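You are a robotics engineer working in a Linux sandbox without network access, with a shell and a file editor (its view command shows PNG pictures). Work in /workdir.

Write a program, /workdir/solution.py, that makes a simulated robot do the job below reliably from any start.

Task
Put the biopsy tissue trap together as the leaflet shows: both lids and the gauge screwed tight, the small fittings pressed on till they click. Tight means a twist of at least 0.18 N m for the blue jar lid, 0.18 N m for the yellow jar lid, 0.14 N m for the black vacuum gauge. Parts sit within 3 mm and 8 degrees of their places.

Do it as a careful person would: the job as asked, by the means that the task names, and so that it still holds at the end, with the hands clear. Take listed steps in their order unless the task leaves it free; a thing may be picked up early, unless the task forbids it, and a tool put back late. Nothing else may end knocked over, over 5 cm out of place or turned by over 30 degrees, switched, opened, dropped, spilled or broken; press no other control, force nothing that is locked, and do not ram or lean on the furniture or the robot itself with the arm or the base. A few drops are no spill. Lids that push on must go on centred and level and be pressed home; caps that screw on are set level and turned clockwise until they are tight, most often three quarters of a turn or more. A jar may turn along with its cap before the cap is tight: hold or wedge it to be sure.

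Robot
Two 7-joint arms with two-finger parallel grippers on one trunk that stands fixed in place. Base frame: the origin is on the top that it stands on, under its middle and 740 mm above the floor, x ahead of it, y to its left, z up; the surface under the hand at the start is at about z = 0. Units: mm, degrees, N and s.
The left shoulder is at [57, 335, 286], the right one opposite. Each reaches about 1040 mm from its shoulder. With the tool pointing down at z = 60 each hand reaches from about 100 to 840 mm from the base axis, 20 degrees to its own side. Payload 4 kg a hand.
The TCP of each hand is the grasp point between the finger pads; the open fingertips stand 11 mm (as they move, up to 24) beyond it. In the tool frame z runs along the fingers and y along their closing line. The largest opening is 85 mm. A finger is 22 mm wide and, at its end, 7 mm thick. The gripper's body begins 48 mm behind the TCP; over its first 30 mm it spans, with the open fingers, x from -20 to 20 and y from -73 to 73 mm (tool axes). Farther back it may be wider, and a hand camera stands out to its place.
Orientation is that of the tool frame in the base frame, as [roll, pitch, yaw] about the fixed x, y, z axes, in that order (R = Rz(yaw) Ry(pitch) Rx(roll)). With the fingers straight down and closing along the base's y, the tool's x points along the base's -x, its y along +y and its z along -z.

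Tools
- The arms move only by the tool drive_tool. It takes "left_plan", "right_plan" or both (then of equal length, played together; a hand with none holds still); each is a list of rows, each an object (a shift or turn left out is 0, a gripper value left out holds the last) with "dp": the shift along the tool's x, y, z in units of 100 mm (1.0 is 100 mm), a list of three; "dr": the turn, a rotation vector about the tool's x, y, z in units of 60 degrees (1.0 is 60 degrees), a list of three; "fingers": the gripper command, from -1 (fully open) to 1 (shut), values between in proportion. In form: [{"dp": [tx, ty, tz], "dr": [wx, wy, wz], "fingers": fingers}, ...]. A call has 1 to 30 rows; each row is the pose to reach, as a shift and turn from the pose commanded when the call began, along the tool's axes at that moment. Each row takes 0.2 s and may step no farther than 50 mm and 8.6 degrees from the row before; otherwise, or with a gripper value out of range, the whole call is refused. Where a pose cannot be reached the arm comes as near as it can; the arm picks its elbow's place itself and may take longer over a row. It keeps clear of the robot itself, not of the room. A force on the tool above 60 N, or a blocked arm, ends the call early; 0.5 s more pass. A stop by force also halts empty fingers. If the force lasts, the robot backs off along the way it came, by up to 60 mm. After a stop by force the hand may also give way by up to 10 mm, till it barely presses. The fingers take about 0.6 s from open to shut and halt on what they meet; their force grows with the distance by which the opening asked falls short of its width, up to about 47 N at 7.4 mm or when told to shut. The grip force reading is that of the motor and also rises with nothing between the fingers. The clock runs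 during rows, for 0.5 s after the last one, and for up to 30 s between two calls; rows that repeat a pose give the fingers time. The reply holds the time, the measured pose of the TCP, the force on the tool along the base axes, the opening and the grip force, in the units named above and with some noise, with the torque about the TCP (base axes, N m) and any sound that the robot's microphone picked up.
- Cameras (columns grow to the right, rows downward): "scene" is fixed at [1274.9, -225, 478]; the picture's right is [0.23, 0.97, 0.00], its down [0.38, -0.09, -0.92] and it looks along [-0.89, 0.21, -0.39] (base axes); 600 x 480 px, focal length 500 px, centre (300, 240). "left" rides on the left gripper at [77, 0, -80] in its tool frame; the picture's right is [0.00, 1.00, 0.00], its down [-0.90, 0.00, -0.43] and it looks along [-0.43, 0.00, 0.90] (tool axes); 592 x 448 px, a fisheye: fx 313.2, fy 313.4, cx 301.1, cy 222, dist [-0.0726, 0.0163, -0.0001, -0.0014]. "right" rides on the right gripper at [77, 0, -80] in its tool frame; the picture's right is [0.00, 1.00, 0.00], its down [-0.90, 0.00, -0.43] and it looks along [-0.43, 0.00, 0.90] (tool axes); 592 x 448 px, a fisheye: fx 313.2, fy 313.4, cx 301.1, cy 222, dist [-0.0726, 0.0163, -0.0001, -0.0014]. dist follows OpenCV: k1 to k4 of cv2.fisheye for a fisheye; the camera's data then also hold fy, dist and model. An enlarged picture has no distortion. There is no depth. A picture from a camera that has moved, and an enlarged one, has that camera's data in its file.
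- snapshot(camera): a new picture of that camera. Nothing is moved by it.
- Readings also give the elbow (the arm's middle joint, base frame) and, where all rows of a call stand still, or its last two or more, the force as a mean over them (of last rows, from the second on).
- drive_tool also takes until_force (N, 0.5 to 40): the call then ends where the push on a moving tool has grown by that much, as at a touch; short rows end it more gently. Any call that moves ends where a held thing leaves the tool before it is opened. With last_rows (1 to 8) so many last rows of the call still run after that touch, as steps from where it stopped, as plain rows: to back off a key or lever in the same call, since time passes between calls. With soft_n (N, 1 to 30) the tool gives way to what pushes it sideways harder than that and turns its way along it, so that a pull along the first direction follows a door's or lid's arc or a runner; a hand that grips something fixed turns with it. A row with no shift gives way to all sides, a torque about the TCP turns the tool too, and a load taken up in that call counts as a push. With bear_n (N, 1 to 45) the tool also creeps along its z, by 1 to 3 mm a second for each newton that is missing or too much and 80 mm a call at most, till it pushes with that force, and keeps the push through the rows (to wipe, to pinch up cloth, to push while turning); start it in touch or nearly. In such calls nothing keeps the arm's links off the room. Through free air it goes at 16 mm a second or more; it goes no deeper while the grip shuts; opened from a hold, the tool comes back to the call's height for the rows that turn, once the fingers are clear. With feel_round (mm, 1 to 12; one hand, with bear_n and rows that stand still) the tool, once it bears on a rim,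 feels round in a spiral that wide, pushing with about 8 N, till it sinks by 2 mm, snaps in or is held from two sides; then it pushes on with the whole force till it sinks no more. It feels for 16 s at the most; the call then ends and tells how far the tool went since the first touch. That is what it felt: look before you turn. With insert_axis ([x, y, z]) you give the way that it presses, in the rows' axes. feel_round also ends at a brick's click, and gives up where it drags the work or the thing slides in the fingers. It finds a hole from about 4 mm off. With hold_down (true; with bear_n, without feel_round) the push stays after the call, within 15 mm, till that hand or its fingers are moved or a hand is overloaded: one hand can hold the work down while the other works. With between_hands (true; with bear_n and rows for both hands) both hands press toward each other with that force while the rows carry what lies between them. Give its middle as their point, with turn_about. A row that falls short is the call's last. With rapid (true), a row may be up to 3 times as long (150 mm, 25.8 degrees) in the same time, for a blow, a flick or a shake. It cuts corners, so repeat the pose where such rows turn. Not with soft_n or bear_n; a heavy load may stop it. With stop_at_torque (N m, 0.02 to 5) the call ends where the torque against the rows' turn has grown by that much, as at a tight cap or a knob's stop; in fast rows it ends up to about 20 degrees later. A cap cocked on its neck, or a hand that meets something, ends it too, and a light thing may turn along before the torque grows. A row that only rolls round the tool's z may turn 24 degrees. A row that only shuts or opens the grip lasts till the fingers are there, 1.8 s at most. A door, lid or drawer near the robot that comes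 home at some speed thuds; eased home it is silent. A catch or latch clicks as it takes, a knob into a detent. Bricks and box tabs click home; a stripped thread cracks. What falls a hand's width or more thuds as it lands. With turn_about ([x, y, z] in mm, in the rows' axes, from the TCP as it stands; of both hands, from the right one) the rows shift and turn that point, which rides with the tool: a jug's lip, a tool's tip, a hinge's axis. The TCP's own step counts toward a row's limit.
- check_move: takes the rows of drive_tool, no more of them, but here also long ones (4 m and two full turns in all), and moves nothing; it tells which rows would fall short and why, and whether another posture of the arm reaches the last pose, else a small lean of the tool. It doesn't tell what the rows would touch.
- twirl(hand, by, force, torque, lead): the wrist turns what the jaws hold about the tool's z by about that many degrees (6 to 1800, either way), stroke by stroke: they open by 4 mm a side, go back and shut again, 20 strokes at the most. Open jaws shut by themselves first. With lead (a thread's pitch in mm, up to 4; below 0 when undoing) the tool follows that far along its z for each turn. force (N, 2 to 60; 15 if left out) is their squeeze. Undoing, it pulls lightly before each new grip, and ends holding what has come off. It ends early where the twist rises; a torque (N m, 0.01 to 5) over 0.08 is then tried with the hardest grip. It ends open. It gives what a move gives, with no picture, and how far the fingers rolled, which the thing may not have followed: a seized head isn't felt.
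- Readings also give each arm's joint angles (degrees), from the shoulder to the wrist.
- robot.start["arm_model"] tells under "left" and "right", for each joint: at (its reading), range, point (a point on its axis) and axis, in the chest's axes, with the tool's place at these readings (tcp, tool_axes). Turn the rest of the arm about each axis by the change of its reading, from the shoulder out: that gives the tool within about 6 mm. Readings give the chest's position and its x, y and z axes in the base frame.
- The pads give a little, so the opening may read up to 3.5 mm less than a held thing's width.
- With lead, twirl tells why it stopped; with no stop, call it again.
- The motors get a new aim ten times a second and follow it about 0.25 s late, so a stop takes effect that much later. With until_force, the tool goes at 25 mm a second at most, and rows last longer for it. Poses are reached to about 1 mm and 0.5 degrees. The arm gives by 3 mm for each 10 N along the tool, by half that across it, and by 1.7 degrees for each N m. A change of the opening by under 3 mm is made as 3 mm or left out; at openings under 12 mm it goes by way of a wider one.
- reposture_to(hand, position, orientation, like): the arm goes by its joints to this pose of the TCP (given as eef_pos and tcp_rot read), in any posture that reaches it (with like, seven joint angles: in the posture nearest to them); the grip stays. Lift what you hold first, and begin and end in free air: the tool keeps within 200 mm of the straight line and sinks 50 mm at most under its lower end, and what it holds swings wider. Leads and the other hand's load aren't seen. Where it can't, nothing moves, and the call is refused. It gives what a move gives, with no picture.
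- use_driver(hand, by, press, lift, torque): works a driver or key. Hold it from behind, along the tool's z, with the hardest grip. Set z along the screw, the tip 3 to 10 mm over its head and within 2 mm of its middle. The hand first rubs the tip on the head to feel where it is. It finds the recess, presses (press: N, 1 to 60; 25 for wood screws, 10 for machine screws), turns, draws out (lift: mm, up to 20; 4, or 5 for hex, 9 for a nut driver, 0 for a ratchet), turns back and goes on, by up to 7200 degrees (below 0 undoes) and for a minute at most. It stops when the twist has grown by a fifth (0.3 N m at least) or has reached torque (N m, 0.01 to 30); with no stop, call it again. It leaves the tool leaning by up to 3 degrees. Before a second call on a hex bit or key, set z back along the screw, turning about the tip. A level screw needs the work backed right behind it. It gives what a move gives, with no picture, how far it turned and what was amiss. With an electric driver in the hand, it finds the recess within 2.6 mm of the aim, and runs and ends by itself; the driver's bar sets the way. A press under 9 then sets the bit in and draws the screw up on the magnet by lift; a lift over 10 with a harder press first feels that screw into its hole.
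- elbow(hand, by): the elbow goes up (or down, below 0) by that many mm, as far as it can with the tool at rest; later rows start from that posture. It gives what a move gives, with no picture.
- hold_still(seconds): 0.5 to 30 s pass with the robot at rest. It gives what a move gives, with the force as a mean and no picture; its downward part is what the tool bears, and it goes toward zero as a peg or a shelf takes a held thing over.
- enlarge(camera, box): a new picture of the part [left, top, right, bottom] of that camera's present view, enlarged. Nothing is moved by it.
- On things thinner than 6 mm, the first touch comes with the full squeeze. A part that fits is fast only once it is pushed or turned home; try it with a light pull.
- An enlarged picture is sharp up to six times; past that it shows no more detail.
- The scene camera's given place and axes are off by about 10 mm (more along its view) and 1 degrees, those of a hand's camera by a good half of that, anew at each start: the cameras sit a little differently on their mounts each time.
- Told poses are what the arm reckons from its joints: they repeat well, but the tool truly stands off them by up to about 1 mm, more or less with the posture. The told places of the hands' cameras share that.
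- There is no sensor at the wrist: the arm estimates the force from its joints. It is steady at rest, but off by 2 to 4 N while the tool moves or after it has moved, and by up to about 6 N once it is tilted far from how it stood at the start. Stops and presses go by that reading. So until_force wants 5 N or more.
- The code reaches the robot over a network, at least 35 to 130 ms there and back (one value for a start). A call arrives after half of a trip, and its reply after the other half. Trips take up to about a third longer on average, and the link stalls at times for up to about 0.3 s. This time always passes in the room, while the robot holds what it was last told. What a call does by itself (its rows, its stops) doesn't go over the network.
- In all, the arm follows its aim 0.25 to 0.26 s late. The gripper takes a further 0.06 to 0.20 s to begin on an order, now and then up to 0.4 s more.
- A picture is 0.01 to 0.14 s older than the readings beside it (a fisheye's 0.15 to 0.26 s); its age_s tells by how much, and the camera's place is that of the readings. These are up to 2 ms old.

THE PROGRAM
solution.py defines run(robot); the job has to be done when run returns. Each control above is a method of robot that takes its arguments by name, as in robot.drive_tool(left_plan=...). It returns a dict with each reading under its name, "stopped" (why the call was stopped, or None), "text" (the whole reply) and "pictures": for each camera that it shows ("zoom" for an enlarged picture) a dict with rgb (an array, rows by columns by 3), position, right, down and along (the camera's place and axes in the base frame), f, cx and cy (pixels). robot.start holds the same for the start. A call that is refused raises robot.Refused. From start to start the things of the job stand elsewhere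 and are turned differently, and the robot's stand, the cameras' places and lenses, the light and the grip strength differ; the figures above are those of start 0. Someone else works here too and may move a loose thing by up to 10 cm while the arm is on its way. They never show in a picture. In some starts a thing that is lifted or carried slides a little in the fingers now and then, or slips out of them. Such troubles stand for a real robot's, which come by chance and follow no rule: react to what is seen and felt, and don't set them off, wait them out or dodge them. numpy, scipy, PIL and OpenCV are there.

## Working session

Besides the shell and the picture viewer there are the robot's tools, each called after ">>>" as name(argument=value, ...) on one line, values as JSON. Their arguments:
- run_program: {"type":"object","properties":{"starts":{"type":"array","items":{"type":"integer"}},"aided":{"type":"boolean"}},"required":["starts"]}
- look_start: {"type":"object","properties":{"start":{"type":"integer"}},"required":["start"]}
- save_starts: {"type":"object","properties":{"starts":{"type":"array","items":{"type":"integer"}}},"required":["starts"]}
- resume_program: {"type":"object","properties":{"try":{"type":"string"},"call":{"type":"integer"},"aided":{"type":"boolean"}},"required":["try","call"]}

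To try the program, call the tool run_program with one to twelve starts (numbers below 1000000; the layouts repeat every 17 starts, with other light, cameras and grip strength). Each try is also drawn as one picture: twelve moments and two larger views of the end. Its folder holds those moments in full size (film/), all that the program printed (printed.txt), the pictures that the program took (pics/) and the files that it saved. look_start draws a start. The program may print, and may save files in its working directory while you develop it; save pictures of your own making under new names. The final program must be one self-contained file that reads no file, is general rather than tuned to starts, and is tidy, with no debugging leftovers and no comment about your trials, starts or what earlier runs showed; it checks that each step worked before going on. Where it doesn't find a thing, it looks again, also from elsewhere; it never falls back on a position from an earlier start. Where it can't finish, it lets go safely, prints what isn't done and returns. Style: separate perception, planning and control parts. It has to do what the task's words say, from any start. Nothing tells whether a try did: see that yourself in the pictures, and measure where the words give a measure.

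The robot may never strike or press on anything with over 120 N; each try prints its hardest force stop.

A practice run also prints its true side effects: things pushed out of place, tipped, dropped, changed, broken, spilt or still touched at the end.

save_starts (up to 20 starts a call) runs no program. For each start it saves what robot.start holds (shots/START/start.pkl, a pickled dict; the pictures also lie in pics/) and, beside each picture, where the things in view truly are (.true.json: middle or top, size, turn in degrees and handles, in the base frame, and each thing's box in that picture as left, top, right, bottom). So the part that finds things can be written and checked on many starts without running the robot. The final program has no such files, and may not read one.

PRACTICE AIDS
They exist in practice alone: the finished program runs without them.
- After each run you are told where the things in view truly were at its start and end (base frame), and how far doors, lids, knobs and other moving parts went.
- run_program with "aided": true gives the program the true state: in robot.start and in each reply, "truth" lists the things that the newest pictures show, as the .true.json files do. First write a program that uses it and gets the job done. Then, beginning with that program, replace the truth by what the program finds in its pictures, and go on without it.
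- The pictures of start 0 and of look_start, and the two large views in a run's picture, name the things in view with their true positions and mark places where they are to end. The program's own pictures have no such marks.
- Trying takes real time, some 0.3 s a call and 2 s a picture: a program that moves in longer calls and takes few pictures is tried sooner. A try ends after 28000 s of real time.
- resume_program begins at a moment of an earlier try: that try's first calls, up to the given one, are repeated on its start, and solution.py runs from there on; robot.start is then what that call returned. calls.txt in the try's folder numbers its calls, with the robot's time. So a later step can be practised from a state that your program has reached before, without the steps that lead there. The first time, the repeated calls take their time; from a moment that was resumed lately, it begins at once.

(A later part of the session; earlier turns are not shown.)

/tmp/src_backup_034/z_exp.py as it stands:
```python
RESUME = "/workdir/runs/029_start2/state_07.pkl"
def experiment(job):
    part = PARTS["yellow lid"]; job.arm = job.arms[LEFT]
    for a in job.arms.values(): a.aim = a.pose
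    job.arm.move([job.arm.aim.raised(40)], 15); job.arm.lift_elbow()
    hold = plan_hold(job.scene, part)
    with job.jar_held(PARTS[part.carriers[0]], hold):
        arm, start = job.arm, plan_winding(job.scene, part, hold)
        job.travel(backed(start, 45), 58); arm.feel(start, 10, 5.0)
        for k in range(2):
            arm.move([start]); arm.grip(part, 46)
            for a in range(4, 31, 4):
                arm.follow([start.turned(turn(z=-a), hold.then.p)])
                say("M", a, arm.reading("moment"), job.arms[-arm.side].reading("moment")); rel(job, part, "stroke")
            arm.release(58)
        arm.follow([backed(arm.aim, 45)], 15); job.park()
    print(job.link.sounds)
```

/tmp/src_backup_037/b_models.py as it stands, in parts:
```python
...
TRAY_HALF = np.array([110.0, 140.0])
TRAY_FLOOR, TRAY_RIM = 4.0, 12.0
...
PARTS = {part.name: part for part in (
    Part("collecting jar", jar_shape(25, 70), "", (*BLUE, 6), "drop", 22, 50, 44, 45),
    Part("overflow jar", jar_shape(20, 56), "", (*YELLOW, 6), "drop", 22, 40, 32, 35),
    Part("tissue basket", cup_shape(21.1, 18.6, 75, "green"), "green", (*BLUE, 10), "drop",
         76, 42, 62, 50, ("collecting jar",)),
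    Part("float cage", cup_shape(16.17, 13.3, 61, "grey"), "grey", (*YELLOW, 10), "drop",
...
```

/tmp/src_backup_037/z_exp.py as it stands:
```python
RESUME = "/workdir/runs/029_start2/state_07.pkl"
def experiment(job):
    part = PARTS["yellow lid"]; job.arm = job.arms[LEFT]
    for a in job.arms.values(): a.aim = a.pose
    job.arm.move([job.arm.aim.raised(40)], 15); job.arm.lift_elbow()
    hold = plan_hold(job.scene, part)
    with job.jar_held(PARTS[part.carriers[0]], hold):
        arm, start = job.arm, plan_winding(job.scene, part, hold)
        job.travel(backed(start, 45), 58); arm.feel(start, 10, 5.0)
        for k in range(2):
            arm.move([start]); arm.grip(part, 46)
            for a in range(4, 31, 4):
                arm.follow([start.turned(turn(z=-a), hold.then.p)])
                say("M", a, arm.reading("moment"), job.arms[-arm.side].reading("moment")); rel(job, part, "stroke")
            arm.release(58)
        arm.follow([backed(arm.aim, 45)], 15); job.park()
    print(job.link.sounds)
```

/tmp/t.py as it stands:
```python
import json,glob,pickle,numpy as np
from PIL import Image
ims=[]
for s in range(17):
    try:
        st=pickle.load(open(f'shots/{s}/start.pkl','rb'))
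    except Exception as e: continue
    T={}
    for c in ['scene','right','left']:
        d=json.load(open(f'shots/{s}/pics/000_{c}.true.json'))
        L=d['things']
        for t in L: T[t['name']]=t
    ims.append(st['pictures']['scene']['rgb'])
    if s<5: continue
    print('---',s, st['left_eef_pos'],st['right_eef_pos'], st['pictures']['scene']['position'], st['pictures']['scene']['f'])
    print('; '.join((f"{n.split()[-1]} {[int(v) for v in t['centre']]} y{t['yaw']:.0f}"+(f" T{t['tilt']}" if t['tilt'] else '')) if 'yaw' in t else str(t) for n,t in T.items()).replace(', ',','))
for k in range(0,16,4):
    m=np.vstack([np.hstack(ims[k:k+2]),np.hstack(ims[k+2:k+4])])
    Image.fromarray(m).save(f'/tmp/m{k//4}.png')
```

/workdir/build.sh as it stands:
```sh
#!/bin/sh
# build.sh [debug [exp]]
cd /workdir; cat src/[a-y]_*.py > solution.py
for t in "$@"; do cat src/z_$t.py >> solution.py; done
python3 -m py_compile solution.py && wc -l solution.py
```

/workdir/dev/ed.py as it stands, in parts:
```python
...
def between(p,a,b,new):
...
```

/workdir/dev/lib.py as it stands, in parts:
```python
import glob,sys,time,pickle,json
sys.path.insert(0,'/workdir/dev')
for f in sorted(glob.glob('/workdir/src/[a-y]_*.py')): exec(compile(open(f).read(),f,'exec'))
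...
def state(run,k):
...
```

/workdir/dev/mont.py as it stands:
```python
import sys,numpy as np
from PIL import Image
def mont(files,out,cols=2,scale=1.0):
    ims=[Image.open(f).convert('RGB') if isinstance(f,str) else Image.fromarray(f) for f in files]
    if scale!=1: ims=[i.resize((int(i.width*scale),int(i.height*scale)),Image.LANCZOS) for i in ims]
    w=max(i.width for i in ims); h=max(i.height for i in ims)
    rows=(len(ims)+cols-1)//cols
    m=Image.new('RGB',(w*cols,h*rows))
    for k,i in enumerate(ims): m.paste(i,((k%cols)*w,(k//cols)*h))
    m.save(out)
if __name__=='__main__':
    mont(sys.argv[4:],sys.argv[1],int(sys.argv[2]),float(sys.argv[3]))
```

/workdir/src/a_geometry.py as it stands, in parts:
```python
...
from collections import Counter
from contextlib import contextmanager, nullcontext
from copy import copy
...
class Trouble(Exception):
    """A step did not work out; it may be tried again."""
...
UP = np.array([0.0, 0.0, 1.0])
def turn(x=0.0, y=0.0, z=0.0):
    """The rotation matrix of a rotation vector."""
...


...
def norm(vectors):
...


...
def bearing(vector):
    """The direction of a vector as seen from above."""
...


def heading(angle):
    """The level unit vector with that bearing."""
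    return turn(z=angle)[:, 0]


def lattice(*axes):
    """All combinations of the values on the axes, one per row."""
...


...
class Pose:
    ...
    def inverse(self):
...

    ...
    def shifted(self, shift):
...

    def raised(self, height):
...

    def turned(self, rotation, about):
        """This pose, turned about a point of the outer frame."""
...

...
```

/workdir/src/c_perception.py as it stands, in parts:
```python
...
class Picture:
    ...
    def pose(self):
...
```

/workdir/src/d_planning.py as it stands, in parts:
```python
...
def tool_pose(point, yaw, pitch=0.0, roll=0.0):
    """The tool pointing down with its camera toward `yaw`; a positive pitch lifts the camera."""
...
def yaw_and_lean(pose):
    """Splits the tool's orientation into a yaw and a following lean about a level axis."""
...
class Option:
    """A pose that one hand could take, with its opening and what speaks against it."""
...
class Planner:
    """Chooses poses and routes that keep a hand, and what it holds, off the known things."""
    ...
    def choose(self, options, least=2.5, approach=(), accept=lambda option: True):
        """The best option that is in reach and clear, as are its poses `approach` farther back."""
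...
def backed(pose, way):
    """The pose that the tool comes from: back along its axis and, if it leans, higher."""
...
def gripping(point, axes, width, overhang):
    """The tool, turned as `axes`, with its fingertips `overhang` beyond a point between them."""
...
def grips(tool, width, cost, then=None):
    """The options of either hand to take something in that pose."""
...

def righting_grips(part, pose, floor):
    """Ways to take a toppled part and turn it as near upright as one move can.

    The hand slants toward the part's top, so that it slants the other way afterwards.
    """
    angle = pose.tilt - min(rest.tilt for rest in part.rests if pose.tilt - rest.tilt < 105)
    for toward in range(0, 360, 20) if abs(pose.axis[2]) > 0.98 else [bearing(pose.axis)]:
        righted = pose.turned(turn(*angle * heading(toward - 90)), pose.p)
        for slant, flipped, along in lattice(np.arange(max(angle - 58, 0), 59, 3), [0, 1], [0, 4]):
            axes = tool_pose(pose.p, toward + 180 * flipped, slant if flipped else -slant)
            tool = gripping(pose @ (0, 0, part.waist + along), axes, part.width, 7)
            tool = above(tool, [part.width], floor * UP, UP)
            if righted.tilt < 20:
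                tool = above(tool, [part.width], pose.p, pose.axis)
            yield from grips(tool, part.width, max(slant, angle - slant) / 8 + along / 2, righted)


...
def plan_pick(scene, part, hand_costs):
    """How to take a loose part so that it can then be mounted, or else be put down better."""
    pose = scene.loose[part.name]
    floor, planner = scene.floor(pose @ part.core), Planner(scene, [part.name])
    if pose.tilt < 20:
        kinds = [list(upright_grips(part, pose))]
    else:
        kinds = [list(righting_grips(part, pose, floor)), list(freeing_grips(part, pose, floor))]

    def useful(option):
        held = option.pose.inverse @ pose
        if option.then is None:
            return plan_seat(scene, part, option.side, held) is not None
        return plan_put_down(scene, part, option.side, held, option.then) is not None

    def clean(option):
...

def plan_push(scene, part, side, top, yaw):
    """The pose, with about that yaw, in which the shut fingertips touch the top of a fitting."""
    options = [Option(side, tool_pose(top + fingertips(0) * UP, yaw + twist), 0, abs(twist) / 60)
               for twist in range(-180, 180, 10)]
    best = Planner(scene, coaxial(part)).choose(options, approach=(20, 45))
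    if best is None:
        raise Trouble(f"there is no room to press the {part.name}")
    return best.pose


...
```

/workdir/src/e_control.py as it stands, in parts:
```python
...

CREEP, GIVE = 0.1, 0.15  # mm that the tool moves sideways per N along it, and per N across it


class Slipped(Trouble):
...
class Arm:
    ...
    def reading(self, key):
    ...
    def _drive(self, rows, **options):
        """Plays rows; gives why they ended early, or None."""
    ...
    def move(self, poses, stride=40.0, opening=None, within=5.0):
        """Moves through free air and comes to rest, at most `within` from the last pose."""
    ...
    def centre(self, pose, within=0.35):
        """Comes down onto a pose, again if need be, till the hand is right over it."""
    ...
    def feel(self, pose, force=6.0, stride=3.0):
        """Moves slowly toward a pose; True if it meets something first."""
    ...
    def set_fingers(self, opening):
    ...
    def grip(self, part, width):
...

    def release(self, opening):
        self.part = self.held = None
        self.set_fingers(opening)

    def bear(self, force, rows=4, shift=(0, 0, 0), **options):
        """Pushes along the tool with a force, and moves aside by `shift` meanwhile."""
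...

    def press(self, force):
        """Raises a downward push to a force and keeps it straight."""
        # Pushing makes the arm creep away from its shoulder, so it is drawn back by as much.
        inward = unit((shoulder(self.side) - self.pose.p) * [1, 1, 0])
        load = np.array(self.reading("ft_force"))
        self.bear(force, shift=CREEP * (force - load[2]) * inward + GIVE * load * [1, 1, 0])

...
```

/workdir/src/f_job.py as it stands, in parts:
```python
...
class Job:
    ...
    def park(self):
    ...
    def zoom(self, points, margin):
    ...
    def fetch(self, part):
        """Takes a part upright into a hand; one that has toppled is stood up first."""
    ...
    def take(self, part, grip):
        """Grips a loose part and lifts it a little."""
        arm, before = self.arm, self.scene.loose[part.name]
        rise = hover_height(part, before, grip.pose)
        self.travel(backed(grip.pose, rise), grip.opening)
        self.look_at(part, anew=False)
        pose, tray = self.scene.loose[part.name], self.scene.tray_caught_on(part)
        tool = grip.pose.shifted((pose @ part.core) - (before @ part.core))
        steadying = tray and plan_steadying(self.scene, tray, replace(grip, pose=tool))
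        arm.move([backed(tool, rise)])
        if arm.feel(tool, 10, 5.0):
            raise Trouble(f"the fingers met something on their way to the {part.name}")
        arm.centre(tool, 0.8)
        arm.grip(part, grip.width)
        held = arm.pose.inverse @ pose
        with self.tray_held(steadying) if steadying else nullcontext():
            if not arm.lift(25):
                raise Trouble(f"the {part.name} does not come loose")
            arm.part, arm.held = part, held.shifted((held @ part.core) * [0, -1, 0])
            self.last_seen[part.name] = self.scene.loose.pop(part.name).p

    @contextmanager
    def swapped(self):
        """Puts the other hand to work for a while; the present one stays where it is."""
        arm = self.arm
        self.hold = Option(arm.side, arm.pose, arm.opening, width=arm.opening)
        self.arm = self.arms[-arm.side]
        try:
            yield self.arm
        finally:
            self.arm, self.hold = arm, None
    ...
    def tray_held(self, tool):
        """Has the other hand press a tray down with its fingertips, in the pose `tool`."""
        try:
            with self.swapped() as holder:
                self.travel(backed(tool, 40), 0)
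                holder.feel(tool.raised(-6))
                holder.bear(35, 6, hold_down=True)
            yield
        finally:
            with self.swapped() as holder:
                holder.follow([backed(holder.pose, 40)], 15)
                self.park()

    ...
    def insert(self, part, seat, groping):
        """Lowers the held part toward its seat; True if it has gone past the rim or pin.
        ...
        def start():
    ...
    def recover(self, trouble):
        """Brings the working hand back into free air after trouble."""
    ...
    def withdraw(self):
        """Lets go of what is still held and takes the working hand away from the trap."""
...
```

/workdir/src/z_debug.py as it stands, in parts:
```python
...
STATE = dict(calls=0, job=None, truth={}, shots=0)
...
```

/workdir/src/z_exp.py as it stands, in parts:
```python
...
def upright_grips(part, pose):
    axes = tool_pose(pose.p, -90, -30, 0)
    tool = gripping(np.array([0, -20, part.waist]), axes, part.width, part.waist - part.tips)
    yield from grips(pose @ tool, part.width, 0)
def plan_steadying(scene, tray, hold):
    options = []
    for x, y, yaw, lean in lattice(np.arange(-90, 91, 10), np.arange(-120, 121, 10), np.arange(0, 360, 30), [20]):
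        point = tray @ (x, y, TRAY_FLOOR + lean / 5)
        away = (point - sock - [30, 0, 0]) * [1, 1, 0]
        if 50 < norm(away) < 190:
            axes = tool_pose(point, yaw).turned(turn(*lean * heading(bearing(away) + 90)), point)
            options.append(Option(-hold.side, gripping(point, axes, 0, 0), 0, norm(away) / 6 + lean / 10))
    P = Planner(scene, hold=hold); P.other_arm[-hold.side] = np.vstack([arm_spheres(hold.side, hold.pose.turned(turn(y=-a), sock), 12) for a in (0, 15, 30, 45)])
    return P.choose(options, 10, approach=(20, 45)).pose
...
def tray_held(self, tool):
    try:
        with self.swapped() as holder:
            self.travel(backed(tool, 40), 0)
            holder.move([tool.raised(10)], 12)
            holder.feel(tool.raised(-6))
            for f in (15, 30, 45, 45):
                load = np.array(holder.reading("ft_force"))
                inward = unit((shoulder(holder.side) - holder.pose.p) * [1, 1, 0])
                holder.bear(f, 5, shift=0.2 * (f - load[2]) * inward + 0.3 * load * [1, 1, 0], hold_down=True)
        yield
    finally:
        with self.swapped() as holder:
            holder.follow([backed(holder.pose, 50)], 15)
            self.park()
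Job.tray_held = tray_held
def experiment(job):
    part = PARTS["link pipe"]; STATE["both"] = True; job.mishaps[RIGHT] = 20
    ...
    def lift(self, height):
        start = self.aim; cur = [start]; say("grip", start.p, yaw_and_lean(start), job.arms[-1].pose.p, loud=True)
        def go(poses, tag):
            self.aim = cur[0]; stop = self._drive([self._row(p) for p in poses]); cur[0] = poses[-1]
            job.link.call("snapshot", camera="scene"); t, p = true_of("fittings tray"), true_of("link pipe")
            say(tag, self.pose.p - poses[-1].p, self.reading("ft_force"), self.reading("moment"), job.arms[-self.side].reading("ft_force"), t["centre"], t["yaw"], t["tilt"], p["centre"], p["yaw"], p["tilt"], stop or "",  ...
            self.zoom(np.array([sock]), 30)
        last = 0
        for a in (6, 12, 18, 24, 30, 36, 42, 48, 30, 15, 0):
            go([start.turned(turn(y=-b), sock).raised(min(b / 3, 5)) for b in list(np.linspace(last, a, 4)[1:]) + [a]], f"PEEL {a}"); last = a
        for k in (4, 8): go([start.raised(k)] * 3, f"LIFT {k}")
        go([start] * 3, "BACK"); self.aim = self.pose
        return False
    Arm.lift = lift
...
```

View /tmp/m.png

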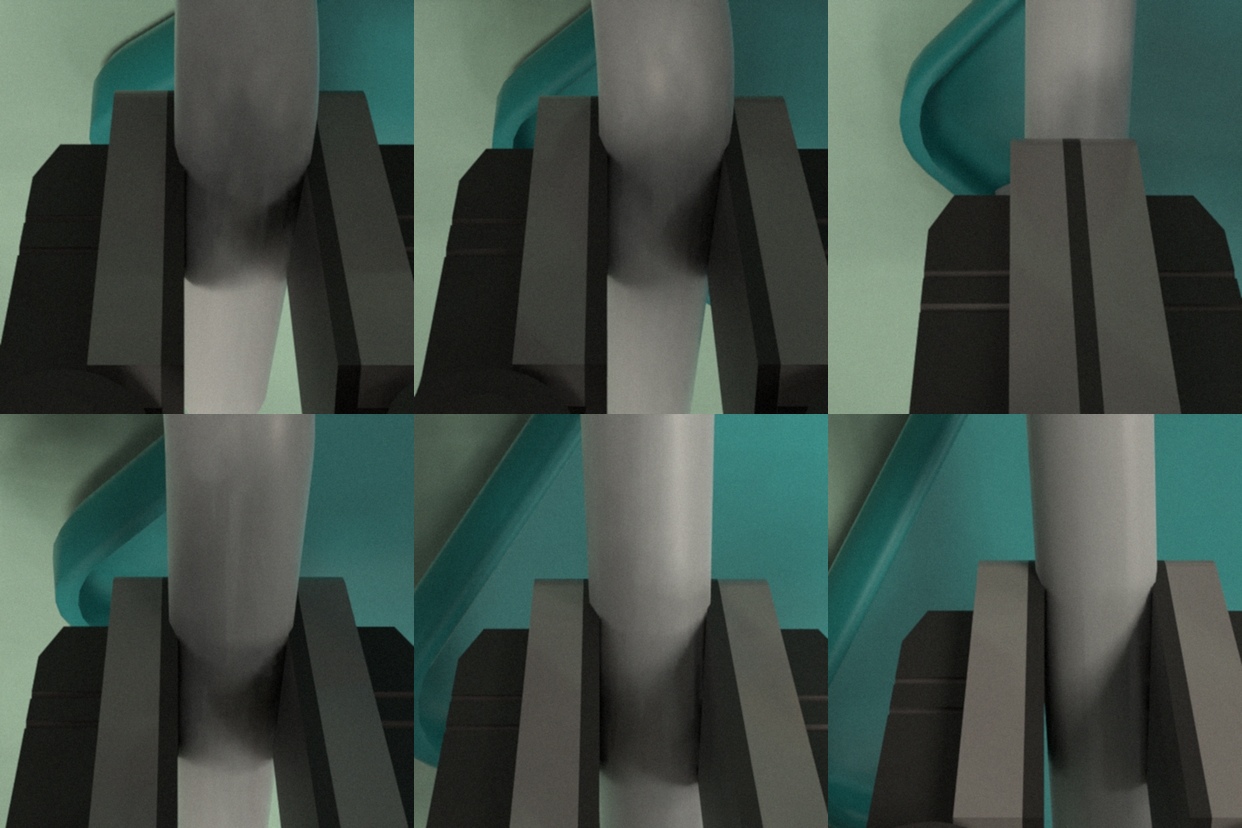

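```bash
cd /workdir && python3 - <<'E'
s=open('src/z_exp.py').read()
s=s.replace("tool_pose(pose.p, -90, -30, 0)","tool_pose(pose.p, -90, -20, 0)").replace("np.array([0, -20, part.waist]), axes, part.width, part.waist - part.tips)","np.array([0, 42, 27]), axes, part.width, 9)")
s=s.replace("for a in (0, 15, 30, 45)","for a in (0,)").replace("- sock - [30, 0, 0]","- sock")
a=s.index("        last = 0\n"); b=s.index("        go([start] * 3, \"BACK\")")
s=s[:a]+'''        k = 0
        for n in range(16):
            k += np.clip((36 + self.reading("ft_force")[2]) / 3.4, -2, 4)
            go([start.raised(k)] * (30 if n > 1 else 3), f"PULL {k:.1f}")
            if k > 24 or self.opening < 8: break
'''+s[b:].replace('go([start] * 3, "BACK"); ','').replace("        self.aim = self.pose\n        return False","        self.aim = self.pose\n        return False")
s=s.replace("            self.zoom(np.array([sock]), 30)\n","").replace("Job.tray_held = tray_held","Job.tray_held = tray_held\nArm.grip = lambda self, part, width: (self.set_fingers(0), setattr(self, 'width', self.opening))")
open('src/z_exp.py','w').write(s)
E
tail -24 src/z_exp.py; ./build.sh debug exp
```

```text
            holder.follow([backed(holder.pose, 50)], 15)
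            self.park()
Job.tray_held = tray_held
Arm.grip = lambda self, part, width: (self.set_fingers(0), setattr(self, 'width', self.opening))
def experiment(job):
    part = PARTS["link pipe"]; STATE["both"] = True; job.mishaps[RIGHT] = 20
    for a in job.arms.values(): a.aim = a.pose
    def lift(self, height):
        start = self.aim; cur = [start]; say("grip", start.p, yaw_and_lean(start), job.arms[-1].pose.p, loud=True)
        def go(poses, tag):
            self.aim = cur[0]; stop = self._drive([self._row(p) for p in poses]); cur[0] = poses[-1]
            job.link.call("snapshot", camera="scene"); t, p = true_of("fittings tray"), true_of("link pipe")
            say(tag, self.pose.p - poses[-1].p, self.reading("ft_force"), self.reading("moment"), job.arms[-self.side].reading("ft_force"), t["centre"], t["yaw"], t["tilt"], p["centre"], p["yaw"], p["tilt"], stop or "", loud=True)
        k = 0
        for n in range(16):
            k += np.clip((36 + self.reading("ft_force")[2]) / 3.4, -2, 4)
            go([start.raised(k)] * (30 if n > 1 else 3), f"PULL {k:.1f}")
            if k > 24 or self.opening < 8: break
        self.aim = self.pose
        return False
    Arm.lift = lift
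    try: job.fetch(part)
    except Trouble as t: print(t)
    print(job.link.sounds)
2601 solution.py
```

>>> resume_program(try="037_start66", call=81, aided=true)

```text
start 66: the program ran to its end; ended at 262 s after 48 calls; force stops 0; side effects: tt link is still touched; picture: runs/046_start66/film.png
truly, at the start (base frame, mm): trap stand middle [454.0, 49.0, 16.0], turned 62.0 degrees; collecting jar middle [564.0, -249.0, 39.0], turned 132.0 degrees; overflow jar middle [498.0, -175.0, 32.0], turned 132.0 degrees; green tissue basket middle [630.0, -191.0, 42.0], turned 132.0 degrees; white float cage middle [538.0, -102.0, 35.0], turned 55.0 degrees; orange float middle [230.0, 81.0, 18.0], turned 135.0 degrees; grey link pipe middle [296.0, 351.0, 25.0], turned -180.0 degrees; blue jar lid middle [698.0, -129.0, 20.0], turned 132.0 degrees; yellow jar lid middle [634.0, -19.0, 20.0], turned 87.0 degrees; purple check valve middle [267.0, 222.0, 13.0], turned -13.0 degrees; white air filter middle [73.0, 132.0, 18.0], turned 138.0 degrees; silver hose barb middle [318.0, 191.0, 20.0], turned 135.0 degrees; black vacuum gauge middle [269.0, 141.0, 17.0], turned 135.0 degrees; red regulator knob middle [201.0, 169.0, 13.0], turned 54.0 degrees; brass silencer middle [366.0, 250.0, 13.0], turned -132.0 degrees; trap leaflet middle [294.0, -213.0, 133.0], turned 135.0 degrees
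truly, at the end (base frame, mm): trap stand middle [454.0, 49.0, 16.0], turned 62.0 degrees; collecting jar middle [564.0, -249.0, 39.0], turned 132.0 degrees; overflow jar middle [498.0, -175.0, 32.0], turned 132.0 degrees; green tissue basket middle [630.0, -191.0, 42.0], turned 132.0 degrees; white float cage middle [538.0, -102.0, 35.0], turned 55.0 degrees; orange float middle [231.0, 81.0, 18.0], turned 135.0 degrees; grey link pipe middle [290.0, 351.0, 27.0], turned 179.0 degrees; blue jar lid middle [698.0, -129.0, 20.0], turned 132.0 degrees; yellow jar lid middle [634.0, -19.0, 20.0], turned 87.0 degrees; purple check valve middle [266.0, 223.0, 13.0], turned -13.0 degrees; white air filter middle [73.0, 132.0, 18.0], turned 138.0 degrees; silver hose barb middle [318.0, 192.0, 20.0], turned 135.0 degrees; black vacuum gauge middle [268.0, 142.0, 17.0], turned 135.0 degrees; red regulator knob middle [201.0, 170.0, 13.0], turned 54.0 degrees; brass silencer middle [365.0, 252.0, 13.0], turned -132.0 degrees; trap fittings tray middle [254.0, 199.0, 6.0], turned 135.0 degrees
[103 186] grip [259.5 351.1  46.8] (np.float64(-7.917542751495776e-05), array([-0.1, 20.2,  0. ])) [240.4 276.   27.7]
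[105 187] PULL 4.0 [-0.1  0.1 -4.1] [-0.2, -0.4, -14.9] [0.1, -0.3, 0.07] [-1.6, -11.5, 43.3] [255.0, 198.0, 6.0] 135.0 0 [296.0, 351.0, 26.0] 180.0 0 
[107 188] PULL 8.0 [-0.3  0.1 -8. ] [0.8, -0.8, -27.6] [0.13, -0.37, 0.07] [-1.6, -11.6, 43.5] [255.0, 198.0, 6.0] 135.0 0 [296.0, 351.0, 26.0] 180.0 0 
[109 195] PULL 10.5 [-1.2  0.7 -9.9] [1.2, 1.6, -33.1] [0.12, -0.3, -0.02] [-2.0, -8.9, 43.4] [254.0, 199.0, 6.0] 135.0 0 [295.0, 352.0, 27.0] -180.0 0 
[111 202] PULL 11.3 [-1.2  0.8 -9.5] [-0.5, 2.6, -33.9] [0.05, -0.47, -0.03] [-2.0, -8.9, 43.5] [254.0, 199.0, 6.0] 135.0 0 [295.0, 352.0, 28.0] -180.0 0 
[113 209] PULL 11.9 [-1.4  0.7 -9.2] [0.1, 1.9, -34.1] [0.17, -0.32, -0.16] [-2.1, -9.0, 43.7] [254.0, 199.0, 6.0] 135.0 0 [295.0, 352.0, 29.0] -180.0 1 
[115 215] PULL 12.5 [-1.1  0.6 -8.9] [-0.3, 2.3, -32.8] [0.15, -0.32, -0.17] [-2.0, -8.9, 43.7] [254.0, 199.0, 6.0] 135.0 0 [295.0, 352.0, 29.0] -180.0 1 
[117 222] PULL 13.4 [-1.3  0.3 -9. ] [-1.0, 1.9, -33.4] [0.2, -0.44, -0.2] [-2.1, -8.9, 43.5] [254.0, 199.0, 6.0] 135.0 0 [295.0, 352.0, 30.0] 180.0 1 
[119 229] PULL 14.2 [-0.9 -0.9  0.9] [-0.2, 0.4, 1.9] [-0.15, -0.07, -0.22] [-2.1, -8.9, 43.2] [254.0, 199.0, 6.0] 135.0 0 [296.0, 349.0, 43.0] 178.0 2 
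[121 236] PULL 18.2 [-0.2  0.1 -0.1] [-0.5, 0.5, -1.0] [-0.03, -0.01, -0.24] [-2.1, -8.8, 43.3] [254.0, 199.0, 6.0] 135.0 0 [297.0, 350.0, 45.0] 178.0 2 
[123 242] PULL 22.2 [-0.1 -0.  -0.1] [0.3, -0.4, -1.8] [0.12, 0.14, -0.25] [-2.0, -8.7, 43.3] [254.0, 199.0, 6.0] 135.0 0 [297.0, 350.0, 49.0] 178.0 2 
[125 249] PULL 26.2 [ 1.1 -0.2  2. ] [0.2, 0.2, 6.6] [0.03, -0.17, -0.18] [-2.0, -8.7, 43.3] [254.0, 199.0, 6.0] 135.0 0 [290.0, 351.0, 27.0] 179.0 9 
the link pipe does not come loose
[]
```

```bash
cd /workdir && grep -v MOVED runs/046_start66/log.txt | cut -c1-200 | sed -n '8,14p;40,60p'; cat dev/ed.py
```

```text
[90 157] check_part link pipe True 0.72 moved [ 0.2 -0.1 -0.1] err [0.4 0.  0.4] tilt 0.4/0
[91 160]     l 2  [266.8 351.1  85.9] F [-0.4 -0.1 -1.5] Mz -0.01 other [2.  1.  1.5] -0.17 op 31.5 J [ 10 130  -4  44  10] E 664
[92 162]     l 8 {'until_force': 10} [259.2 351.1  46.5] F [-1.2  0.6 -0.3] Mz 0.13 other [2.  1.  1.5] -0.17 op 31.5 J [  9 133  -5  35  11] E 640
[93 163]     l 2  [259.4 351.2  46.7] F [-2.3 -0.6 -1.2] Mz 0.05 other [2.  1.  1.5] -0.17 op 31.5 J [  9 133  -5  35  11] E 639
[93 163] centre 1 [-0.15, 0.1, -0.12] rot [0.  0.2 0. ]
[94 164]     l 2  [259.5 351.2  46.7] F [-2.1 -0.4 -1. ] Mz 0.04 other [2.  1.  1.6] -0.17 op 12.0 J [  9 133  -5  35  11] E 639
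[95 169]     r 18  [462.8 -95.5 238.9] F [2.4 1.2 0.4] Mz -0.04 other [-2.1 -0.5 -1.1] 0.04 op 0.0 J [ 17 100 -14  54 -16] E 684
[120 236]     l 30  [259.3 351.2  64.9] F [-0.5  0.5 -1. ] Mz -0.24 other [-2.1 -8.8 43.3] 0.18 op 12.0 J [ 10 132  -4  39  10] E 652
[121 236] PULL 18.2 [-0.2  0.1 -0.1] [-0.5, 0.5, -1.0] [-0.03, -0.01, -0.24] [-2.1, -8.8, 43.3] [254.0, 199.0, 6.0] 135.0 0 [297.0, 350.0, 45.0] 178.0 2 
[122 242]     l 30  [259.4 351.1  68.9] F [ 0.3 -0.4 -1.8] Mz -0.25 other [-2.  -8.7 43.3] 0.18 op 12.0 J [ 10 132  -4  40  10] E 653
[123 242] PULL 22.2 [-0.1 -0.  -0.1] [0.3, -0.4, -1.8] [0.12, 0.14, -0.25] [-2.0, -8.7, 43.3] [254.0, 199.0, 6.0] 135.0 0 [297.0, 350.0, 49.0] 178.0 2 
[124 249]     l 30  [260.6 350.9  75. ] F [0.2 0.2 6.6] Mz -0.18 other [-2.  -8.7 43.3] 0.18 op 0.0 J [ 10 132  -4  41  10] E 658
[125 249] PULL 26.2 [ 1.1 -0.2  2. ] [0.2, 0.2, 6.6] [0.03, -0.17, -0.18] [-2.0, -8.7, 43.3] [254.0, 199.0, 6.0] 135.0 0 [290.0, 351.0, 27.0] 179.0 9 
[126 250]     r 4  [235.2 261.1  44.3] F [ 0.1 -1.   0.8] Mz -0.12 other [0.1 0.2 7.6] -0.17 op 0.0 J [  4  93 -16  21 -59] E 573
[127 256]     r 22  [438.8 -12.2 305.3] F [-0.4 -0.2  0.6] Mz -0.02 other [0.  0.4 7.6] -0.16 op 0.0 J [ 16  88 -13  64 -28] E 686
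[128 260]     r 16  [ 403.7 -341.9  346.1] F [ 1.4 -0.7  2.1] Mz 0.05 other [0.  0.3 8. ] -0.16 op 0.0 J [ 25 103  -2  71   4] E 706
[129 262]     r 7  [ 356.5 -399.9  378.4] F [1.2 0.6 2.1] Mz -0.25 other [0.  0.4 7.6] -0.17 op 0.0 J [ 30 103   4  77   8] E 699
def sub(p,a,b,n=1):
    p='/workdir/src/'+{'a':'a_geometry','b':'b_models','c':'c_perception','d':'d_planning','e':'e_control','f':'f_job','z':'z_debug'}[p]+'.py'
    s=open(p).read(); assert a in s,(p,a); open(p,'w').write(s.replace(a,b,n))
def between(p,a,b,new):
    p='/workdir/src/'+{'a':'a_geometry','b':'b_models','c':'c_perception','d':'d_planning','e':'e_control','f':'f_job','z':'z_debug'}[p]+'.py'
    s=open(p).read(); i=s.index(a); j=s.index(b,i) if b else len(s); open(p,'w').write(s[:i]+new+s[j:])
```

```bash
cd /workdir && sed -n 440,656p src/c_perception.py
```

```text
    return spread(0, full, np.degrees(8.0 / part.shape.radius))


def spill(part, pose, picture):
    """The share of a narrow band around a part that has the part's own colour."""
    outline = cv2.convexHull(np.int32(picture.project(pose @ part.shape.points)))
    band, scale = np.zeros(picture.rgb.shape[:2], np.uint8), picture.scale(pose.p)
    for margin, value in ((4.5, 1), (1.5, 0)):
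        cv2.polylines(band, [outline], True, value, int(2 * margin * scale) + 1)
    cv2.fillConvexPoly(band, outline, 0)
    return (picture.image.colour(part.colour)[band > 0] > 0).sum() / max(band.sum(), 1)


def resting(part, guesses, pictures, wary=True):
    """The best of some guesses at a loose part, refined; gives (score, pose).

    If `wary`, a pose that takes up only a piece of something with that colour is marked down.
    """
    slack = [4, 4, 0.12, 0.1, 0.1, 10] if part.round else [4, 4, 1.5, 2, 2, 5]
    results = [(0.0, None)]
    for guess in sorted(guesses, key=lambda entry: -entry[0])[:6]:
        score, pose = best_of(part.shape, [guess], pictures, slack, (3, 2.2, 1.5, 1, 0.7, 0.5), 1.0)
        views = in_view(part.shape, pose, pictures)[:3] if pose and wary and part.colour else []
        spilt = min([spill(part, pose, picture) for picture in views], default=0.0)
        results.append((score * max(1 - 2 * spilt, 0.5), pose))
    return max(results, key=lambda result: result[0])


def part_among(part, pictures, places_for, floor, within):
    """Tries the part in each of its rests at the places that places_for(rest) gives.

    floor(place) is the height that it lies at; its core has to be over the cells `within`.
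    """
    results = [(0.0, None)]
    for rests in (part.rests[:1], part.rests[1:]):
        guesses = []
        for rest in rests:
            for place in places_for(rest):
                poses = spun(rest, (*place[:2], floor(place)), headings_of(part, rest))
                views = in_view(part.shape, poses[0], pictures)[:3]
                guesses += sweep(part.shape, poses, views, max(12, 0.4 * part.shape.radius), 3.0, 2)
        guesses = [guess for guess in guesses if Plan.at(within, guess[1] @ part.core)]
        results.append(resting(part, guesses, pictures))
        if results[-1][0] > CERTAIN:
            break
    return max(results, key=lambda result: result[0])


def find_part(part, pictures, within, floor):
    """Finds a loose part in some cells of the plan; gives (score, pose)."""
    def places_for(rest):
        heat = Plan.share(pictures, [part.colour], (rest @ part.core)[2] + 2, within)
        return Plan.peaks(heat, min(0.35 * part.shape.radius, 12), 16, 20)

    return part_among(part, pictures, places_for, floor, Plan.grown(within, 4))


def find_held(part, tool, held, picture):
    """Finds a part in the fingers, where it may have slid or swung; gives (score, pose)."""
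    before, spin = tool @ held, 0.01 if part.round else 0.5

    def fitted(guess, slack, doubt):
        pose = refine(part.shape, guess, [picture], [*slack, spin], axes=tool.R)
        doubt += np.abs(tool.R.T @ (pose @ part.core - before @ part.core)) @ [0.02, 0, 0.008]
        doubt += 0.01 * norm(turn_of(pose.R @ before.R.T))
        score = match(part.shape, pose, [picture], 0.4)[0]
        return score - doubt, score, pose

    fits = [fitted(before, [1.2, 0.4, 0.45, 0.3, 1], 0)]
    fits += [fitted(before.shifted(way * tool.axis), [1, 0.4, 2, 0.3, 1], 0.03)
             for way in range(-12, 13, 3)]
    shifts = lattice(np.arange(-9, 10, 1.5), [0], np.arange(-12, 13, 1.5)) @ tool.R.T
    for swing in range(-24, 25, 6):
        pose = before.turned(turn(*swing * tool.R[:, 1]), tool @ (0, 0, 12))
        shift = shifts[match(part.shape, pose, [picture], 1.0, shifts).argmax()]
        fits.append(fitted(pose.shifted(shift), [3, 0.4, 3, 0.5, 5], 0.04))
    return max(fits, key=lambda fit: fit[0])[1:]


class Scene:
    """What is known about the things on the table."""

    def __init__(self):
        self.table = np.ones(Plan.size, bool)
        self.heap = np.zeros(Plan.size, bool)  # cells under bulky things of unknown shape
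        self.trays, self.stand, self.leaflet = [], None, None
        self.loose = {}    # name: pose in the base frame
        self.mounted = {}  # name: pose in the stand's frame

    def read_furniture(self, pictures):
        """Finds the table, the trays, the leaflet and other bulky things."""
        self.table, self.heap = Plan.under(find_table(pictures), -3), np.zeros(Plan.size, bool)
        self.trays = [tray for tray in find_trays(pictures, self.table) if tray]
        score, leaflet = find_leaflet(pictures, self.open_cells(["leaflet"]))
        self.leaflet = leaflet if score > LIKELY else self.leaflet
        pictures = self.screened(pictures)
        covered = Plan.share(pictures, ["other"], 0) > 0.7
        self.heap = find_bulk(pictures) & covered & ~Plan.grown(~self.open_cells(), 10)

    def read_part(self, part, pictures, near=None, least=LIKELY):
        """Looks for a loose part in the pictures, all over or near a place."""
        zones = [self.open_cells([part.name])]
        if near is not None:
            plate = self.open_cells([part.name, "stand"]) & ~zones[0]
            plate &= ~Plan.under(self.stand @ BAR.corners, 10)
            around = (norm(Plan.cells - near[:2]) < 230).reshape(Plan.size)
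            zones = [zone & around for zone in (zones[0], plate)]
        score, pose = max((find_part(part, pictures, zone, self.floor) for zone in zones),
                          key=lambda result: result[0])
        if score > least:
            self.loose[part.name] = pose

    def check_part(self, part, picture, anew):
        """Corrects a loose part's pose, trying all its rests if `anew`; False if it is gone."""
        pose, views = self.loose[part.name], [picture.behind(self.things([part.name, "trays"]))]
        if not anew and views[0].sees(pose @ part.shape.points[::9]).mean() < 0.3:
            return True
        results = [resting(part, sweep(part.shape, [pose], views, 8, 2.0), views, wary=anew)]
        if anew and (results[0][0] < CERTAIN or pose.tilt > 20):
            results.append(part_among(part, views, lambda _: [pose @ part.core], self.floor,
                                      Plan.grown(self.open_cells([part.name, "stand"]), 4)))
        score, pose = max(results, key=lambda result: result[0])
        if score > LIKELY:
            self.loose[part.name] = pose
        return score > LIKELY

    def check_around(self, place, picture):
        """Looks anew for those loose parts around a place that the picture shows to be gone."""
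        for name, pose in list(self.loose.items()):
            shape, view = PARTS[name].shape, picture.behind(self.things([name, "trays"]))
            if (norm(pose.p - place) < 200 and view.sees(pose @ shape.points[::9]).mean() > 0.9
                    and sweep(shape, [pose], [view], 6, 2.0)[0][0] < 0.6 * LIKELY):
                self.read_part(PARTS[name], [picture], pose.p, SURE)

    def check_stand(self, pictures, reach=6.0):
        """Corrects the stand's pose by up to about `reach`; False if it is not there."""
        views = [picture.behind(self.things(["stand", "trays"])) for picture in pictures]
        guess = reach > 10 and track(STAND, self.stand, views, reach, 30, 5.0)[1] or self.stand
        pose = refine(STAND, sweep(STAND, [guess], views, 6, 2.0)[0][1], views,
                      level_slack(3, 1.5, 1.0), (3, 2, 1.2, 0.8, 0.5))
        score = match(STAND, pose, views, 1.0)[0]
        if score > LIKELY:
            self.stand = pose
        return score > LIKELY

    def find_mounted(self, part, picture):
        """Finds a part that was put onto the trap, even if it perches; gives (score, pose)."""
        pose = self.stand @ self.mounted[part.name]
        views = [picture.behind(self.things([part.name]))]
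        reaches, twist = (3, 2, 1.2, 0.8, 0.5), 0.01 if part.round else 1.0
        seated = best_of(part.shape, [(0, pose)], views, [1.2, 1.2, 1.5, 1, 1, twist], reaches, 0.7)
        perches = [pose.raised(rise) for rise in np.linspace(0, part.entry - part.seat[2], 3)]
        perched = best_of(part.shape, sweep(part.shape, perches, views, 8, 2.0, 2), views,
                          [4, 4, 4, 8, 8, 5 * twist], reaches, 0.7)
        return perched if perched[0] > seated[0] + 0.15 else seated

    def seat_for(self, part, spin, picture):
        """The pose that a part is to take, lined up with its carriers as the picture shows them."""
        seat, tops = self.stand @ Pose(spin, part.seat), []
        for name in part.carriers:
            shape, view = PARTS[name].shape, picture.behind(self.things([name]))
            pose = refine(shape, self.stand @ self.mounted[name], [view],
                          [0.6, 0.6, 0.3, 0.3, 0.3, 0.01], (1.5, 1.0, 0.7, 0.5))
            tops.append(pose @ (0, 0, shape.height))
        if len(tops) == 2:
            twist = bearing(self.stand.R.T @ (tops[1] - tops[0]))
            seat = seat.turned(turn(z=twist), seat.p)
        return seat.shifted((np.mean(tops or [seat.p], axis=0) - seat.p) * [1, 1, 0])

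    def tray_caught_on(self, part):
        """The tray whose rim a loose part sits on, so that it may cling to it; or None."""
        points = self.loose[part.name] @ part.shape.points
        low = points[points[:, 2] < TRAY_RIM]
        for tray in self.trays:
            beyond = (np.abs(tray.inverse @ low)[:, :2] - TRAY_HALF).max(1)
            if (cdist(low[beyond > 0], low[beyond < -3]) < 6).any():
                return tray
        return None

    def screens(self):
        return [(LEAFLET.solids[1], self.leaflet)] if self.leaflet else []

    def screened(self, pictures):
        return [picture.behind(self.screens()) for picture in pictures]

    def floor(self, place):
        """The height of what a thing at that place stands on."""
        tops = [(tray, TRAY_HALF, TRAY_FLOOR) for tray in self.trays]
        tops.append((self.stand, PLATE.high[:2], PLATE.high[2]))
        return max(height * (np.abs(pose.inverse @ [*place[:2], 0])[:2] < half).all()
                   for pose, half, height in tops)

    def open_cells(self, without=()):
        """The cells of the table that nothing known stands on."""
        taken = Plan.grown(self.heap, 5) | (norm(Plan.cells) < 50).reshape(Plan.size)
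        for side in (-1, 1):
            taken |= (norm(Plan.cells - SHOULDER[:2] * [1, side]) < 52).reshape(Plan.size)
        for shape, pose in self.things(["trays", "trunk", *without]):
            taken |= Plan.under(pose @ shape.points, 3)
        return self.table & ~taken

    def things(self, without=()):
        """All known things as (shape, pose), but for those named."""
        named = [("trunk", TRUNK, Pose()), ("stand", STAND, self.stand),
                 ("leaflet", LEAFLET, self.leaflet)]
        named += [("trays", TRAY, tray) for tray in self.trays]
        named += [(name, PARTS[name].shape, pose) for name, pose in self.loose.items()]
        named += [(name, PARTS[name].shape, self.stand @ pose)
                  for name, pose in self.mounted.items()]
        return [(shape, pose) for name, shape, pose in named if pose and name not in without]

    def points(self, without=()):
        """Points all over the known things; bulky things of unknown shape count as mounds."""
        cells = Plan.cells[self.heap.ravel()]
        tops = 15 + 2 * Plan.depth(self.heap | ~self.table)[self.heap]
        mound = [np.c_[cells, share * np.minimum(tops, 130)] for share in (0.3, 0.65, 1.0)]
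        return np.vstack(mound + [pose @ shape.points for shape, pose in self.things(without)])
```

```bash
cd /workdir && python3 - <<'E'
import sys; sys.path.insert(0,'/workdir/dev'); from ed import *
between('c','    def tray_caught_on','    def screens','''    def snag(self, part):
        """The tray whose rim a standing part's foot is stuck on, and the spot; or None."""
        pose = self.loose[part.name]
        points = pose @ part.shape.points
        low = points[points[:, 2] < TRAY_RIM - 2]
        for tray in self.trays if pose.tilt < 20 else []:
            beyond = (np.abs(tray.inverse @ low)[:, :2] - TRAY_HALF).max(1)
            astride = (cdist(low[beyond > 0], low[beyond < -3]) < 6).any(1)
            if astride.any():
                return tray, low[beyond > 0][astride].mean(0)
        return None

''')
sub('d','''def righting_grips(''','''def leg_grips(part, pose, spot):
    """Ways to take the standing pipe by its leg over a spot, to pull it off there."""
    leg = np.array([0, 42 * np.sign((pose.inverse @ spot)[1]), 27])
    for flip, pitch, roll in lattice([-90, 90], [0, -10, 10, -20, 20], [0, -15, 15]):
        tool = gripping(leg, tool_pose(leg, flip, pitch, roll), part.width, 9)
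        yield from grips(pose @ tool, part.width, abs(pitch) / 10 + abs(roll) / 2, pose)


def righting_grips(''')
sub('d','''    pose = scene.loose[part.name]
    floor, planner = scene.floor(pose @ part.core), Planner(scene, [part.name])
    if pose.tilt < 20:
        kinds''','''    pose, snag = scene.loose[part.name], scene.snag(part)
    floor, planner = scene.floor(pose @ part.core), Planner(scene, [part.name])
    if snag and not part.round:
        kinds = [list(leg_grips(part, pose, snag[1]))]
    elif pose.tilt < 20:
        kinds''')
sub('d','''        held = option.pose.inverse @ pose
        if option.then is None:
            return plan_seat''','''        held = option.pose.inverse @ pose
        if snag and not plan_steadying(scene, snag[0], option):
            return False
        if option.then is None:
            return plan_seat''')
between('d','def plan_steadying','def plan_push','''def plan_steadying(scene, tray, grip):
    """Where the free hand's shut fingertips can press a tray down near a grip; or None."""
    options = []
    for x, y in lattice(np.arange(-90, 91, 15), np.arange(-120, 121, 15)):
        point = tray @ (x, y, TRAY_FLOOR + 3)
        away = (point - grip.pose.p) * [1, 1, 0]
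        for yaw, lean in lattice(np.arange(0, 360, 30), [0, 10, 20]) if norm(away) < 125 else []:
            axes = tool_pose(point, yaw).turned(turn(*lean * heading(bearing(away) + 90)), point)
            options.append(Option(-grip.side, gripping(point, axes, 0, 0), 0,
                                  norm(away) / 6 + lean / 10))
    best = Planner(scene, hold=grip).choose(options, 10, approach=(20, 45))
    return best and best.pose


''')
between('e','    def lift(self','    def release','''    def pull(self, force):
        """Pulls up steadily on what it has gripped; True if that comes loose in time."""
        start = self.pose.p[2]
        for _ in range(30):
            load = -self.reading("ft_force")[2]
            if load < force / 4 and self.pose.p[2] > start + 10:
                self.aim = self.pose
                return True
            rise = np.clip(YIELD * (force - load), -2, 4)
            self._drive([{"dp": (self.pose.R.T @ UP * rise / 100).tolist()}] * 20)
        return False

''')
sub('e','''CREEP, GIVE = 0.1, 0.15  # mm that the tool moves sideways per N along it, and per N across it
''','''CREEP, GIVE = 0.1, 0.15  # mm that the tool moves sideways per N along it, and per N across it
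YIELD = 0.3              # mm that it moves along its axis per N along it
''')
sub('e','''    def press(self, force):''','''    def press(self, force, **options):''')
sub('e','''        self.bear(force, shift=CREEP * (force - load[2]) * inward + GIVE * load * [1, 1, 0])''',
'''        shift = CREEP * (force - load[2]) * inward + GIVE * load * [1, 1, 0]
        self.bear(force, shift=shift, **options)''')
between('f','        pose, tray = self.scene.loose','    @contextmanager\n    def swapped','''        pose, snag = self.scene.loose[part.name], self.scene.snag(part)
        tool = grip.pose.shifted((pose @ part.core) - (before @ part.core))
        steadying = snag and plan_steadying(self.scene, snag[0], replace(grip, pose=tool))
        arm.move([backed(tool, rise)])
        if arm.feel(tool, 10, 5.0):
            raise Trouble(f"the fingers met something on their way to the {part.name}")
        arm.centre(tool, 0.8)
        arm.grip(part, grip.width)
        held = arm.pose.inverse @ pose
        if steadying:
            with self.tray_held(steadying):
                if not arm.pull(35):
                    arm.release(grip.opening)
                    raise Trouble(f"the {part.name} does not come off the tray")
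        arm.part, arm.held = part, held.shifted((held @ part.core) * [0, -1, 0])
        self.last_seen[part.name] = self.scene.loose.pop(part.name).p
        arm.move([tool.raised(25)], 12)

''')
sub('f','''                holder.feel(tool.raised(-6))
                holder.bear(35, 6, hold_down=True)
''','''                holder.move([tool.raised(10)], 12)
                holder.feel(tool.raised(-6))
                for force in (15, 30, 45, 45):
                    holder.press(force, hold_down=True)
''')
sub('f','backed(holder.pose, 40)], 15)\n                self.park()','backed(holder.pose, 50)], 15)\n                self.park()')
sub('a','from contextlib import contextmanager, nullcontext','from contextlib import contextmanager')
E
awk 'length>100' src/[a-f]_*.py; cat > /tmp/t7.py <<'E'
import sys,os; sys.path.insert(0,'/workdir/dev')
from lib import *
for run in sorted(os.listdir('/workdir/runs')):
    if run[:3] in('034','035','036','037') and os.path.exists(f'/workdir/runs/{run}/state_00.pkl'):
        sc,d=state(run,0)
        for n in list(sc.loose):
            snag=sc.snag(PARTS[n])
            if snag:
                print(run,n,sc.loose[n].tilt,d['calls'],snag[1])
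                for costs in ({1:0,-1:1},{1:9,-1:0}):
                    t=time.time(); g=plan_pick(sc,PARTS[n],costs); 
                    p=plan_steadying(sc,snag[0],g); print('  ',g.side,g.pose.p,yaw_and_lean(g.pose),p.p,yaw_and_lean(p),norm((p.p-g.pose.p)[:2]),snag[0].inverse@p.p,time.time()-t)
E
python3 /tmp/t7.py; diff <(sed -n '/def take(/,/^$/p' /tmp/src_backup_037/f_job.py) <(sed -n '/def take(/,/^$/p' src/f_job.py)
```

```text
037_start66 link pipe 0.44366763521267816 81 [254.78 352.59   6.67]
   1 [259.48 352.6   46.52] (np.float64(-0.769747179053766), array([ 0.45, 19.59, -0.  ])) [234.02 259.23  30.62] (np.float64(9.363225772125256e-18), array([ 9.65, -2.63,  0.  ])) 96.77996949218428 [ 57.87 -26.42  30.62] 3.0122785568237305
   1 [259.48 352.6   46.52] (np.float64(-0.769747179053766), array([ 0.45, 19.59, -0.  ])) [234.02 259.23  30.62] (np.float64(9.363225772125256e-18), array([ 9.65, -2.63,  0.  ])) 96.77996949218428 [ 57.87 -26.42  30.62] 20.506085634231567
1a2
>         """Grips a loose part and lifts it a little."""
6c7
<         pose = self.scene.loose[part.name]
---
>         pose, snag = self.scene.loose[part.name], self.scene.snag(part)
7a9
>         steadying = snag and plan_steadying(self.scene, snag[0], replace(grip, pose=tool))
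13a16,20
>         if steadying:
>             with self.tray_held(steadying):
>                 if not arm.pull(35):
>                     arm.release(grip.opening)
>                     raise Trouble(f"the {part.name} does not come off the tray")
15,19c22,23
<         del self.scene.loose[part.name]
<         self.last_seen[part.name] = pose.p
<         if not arm.lift(25):
<             arm.release(grip.opening)
<             raise Trouble(f"the {part.name} does not come loose")
---
>         self.last_seen[part.name] = self.scene.loose.pop(part.name).p
>         arm.move([tool.raised(25)], 12)
```

```bash
cd /workdir && python3 - <<'E'
import sys; sys.path.insert(0,'/workdir/dev'); from ed import *
sub('d','''lattice(np.arange(-90, 91, 15), np.arange(-120, 121, 15)):
        point = tray''','''lattice(np.arange(-90, 91, 10), np.arange(-120, 121, 10)):
        point = tray''')
sub('d','norm(away) / 6 + lean / 10))','norm(away) / 3 + lean / 10))')
sub('d','if norm(away) < 125 else','if norm(away) < 110 else')
sub('f','arm.pull(35)','arm.pull(34)')
E
python3 /tmp/t7.py; cat > src/z_exp.py <<'E'
RESUME = "/workdir/runs/037_start66/state_00.pkl"
def experiment(job):
    part = PARTS["link pipe"]; STATE["both"] = True
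    for a in job.arms.values(): a.aim = a.pose
    for _ in range(3):
        try:
            job.fetch(part); print("fetched", job.arm.name, job.arm.held.p); break
        except Trouble as t: print(t); job.recover(t)
    job.withdraw()
E
./build.sh debug exp
```

```text
037_start66 link pipe 0.44366763521267816 81 [254.78 352.59   6.67]
   1 [259.48 352.6   46.52] (np.float64(-0.769747179053766), array([ 0.45, 19.59, -0.  ])) [240.61 276.36  29.54] (np.float64(-9.673474126774197e-17), array([19.41, -4.81,  0.  ])) 78.5384360624139 [ 65.63 -43.06  29.54] 4.730457782745361
   1 [259.48 352.6   46.52] (np.float64(-0.769747179053766), array([ 0.45, 19.59, -0.  ])) [240.61 276.36  29.54] (np.float64(-9.673474126774197e-17), array([19.41, -4.81,  0.  ])) 78.5384360624139 [ 65.63 -43.06  29.54] 31.32121205329895
2579 solution.py
```

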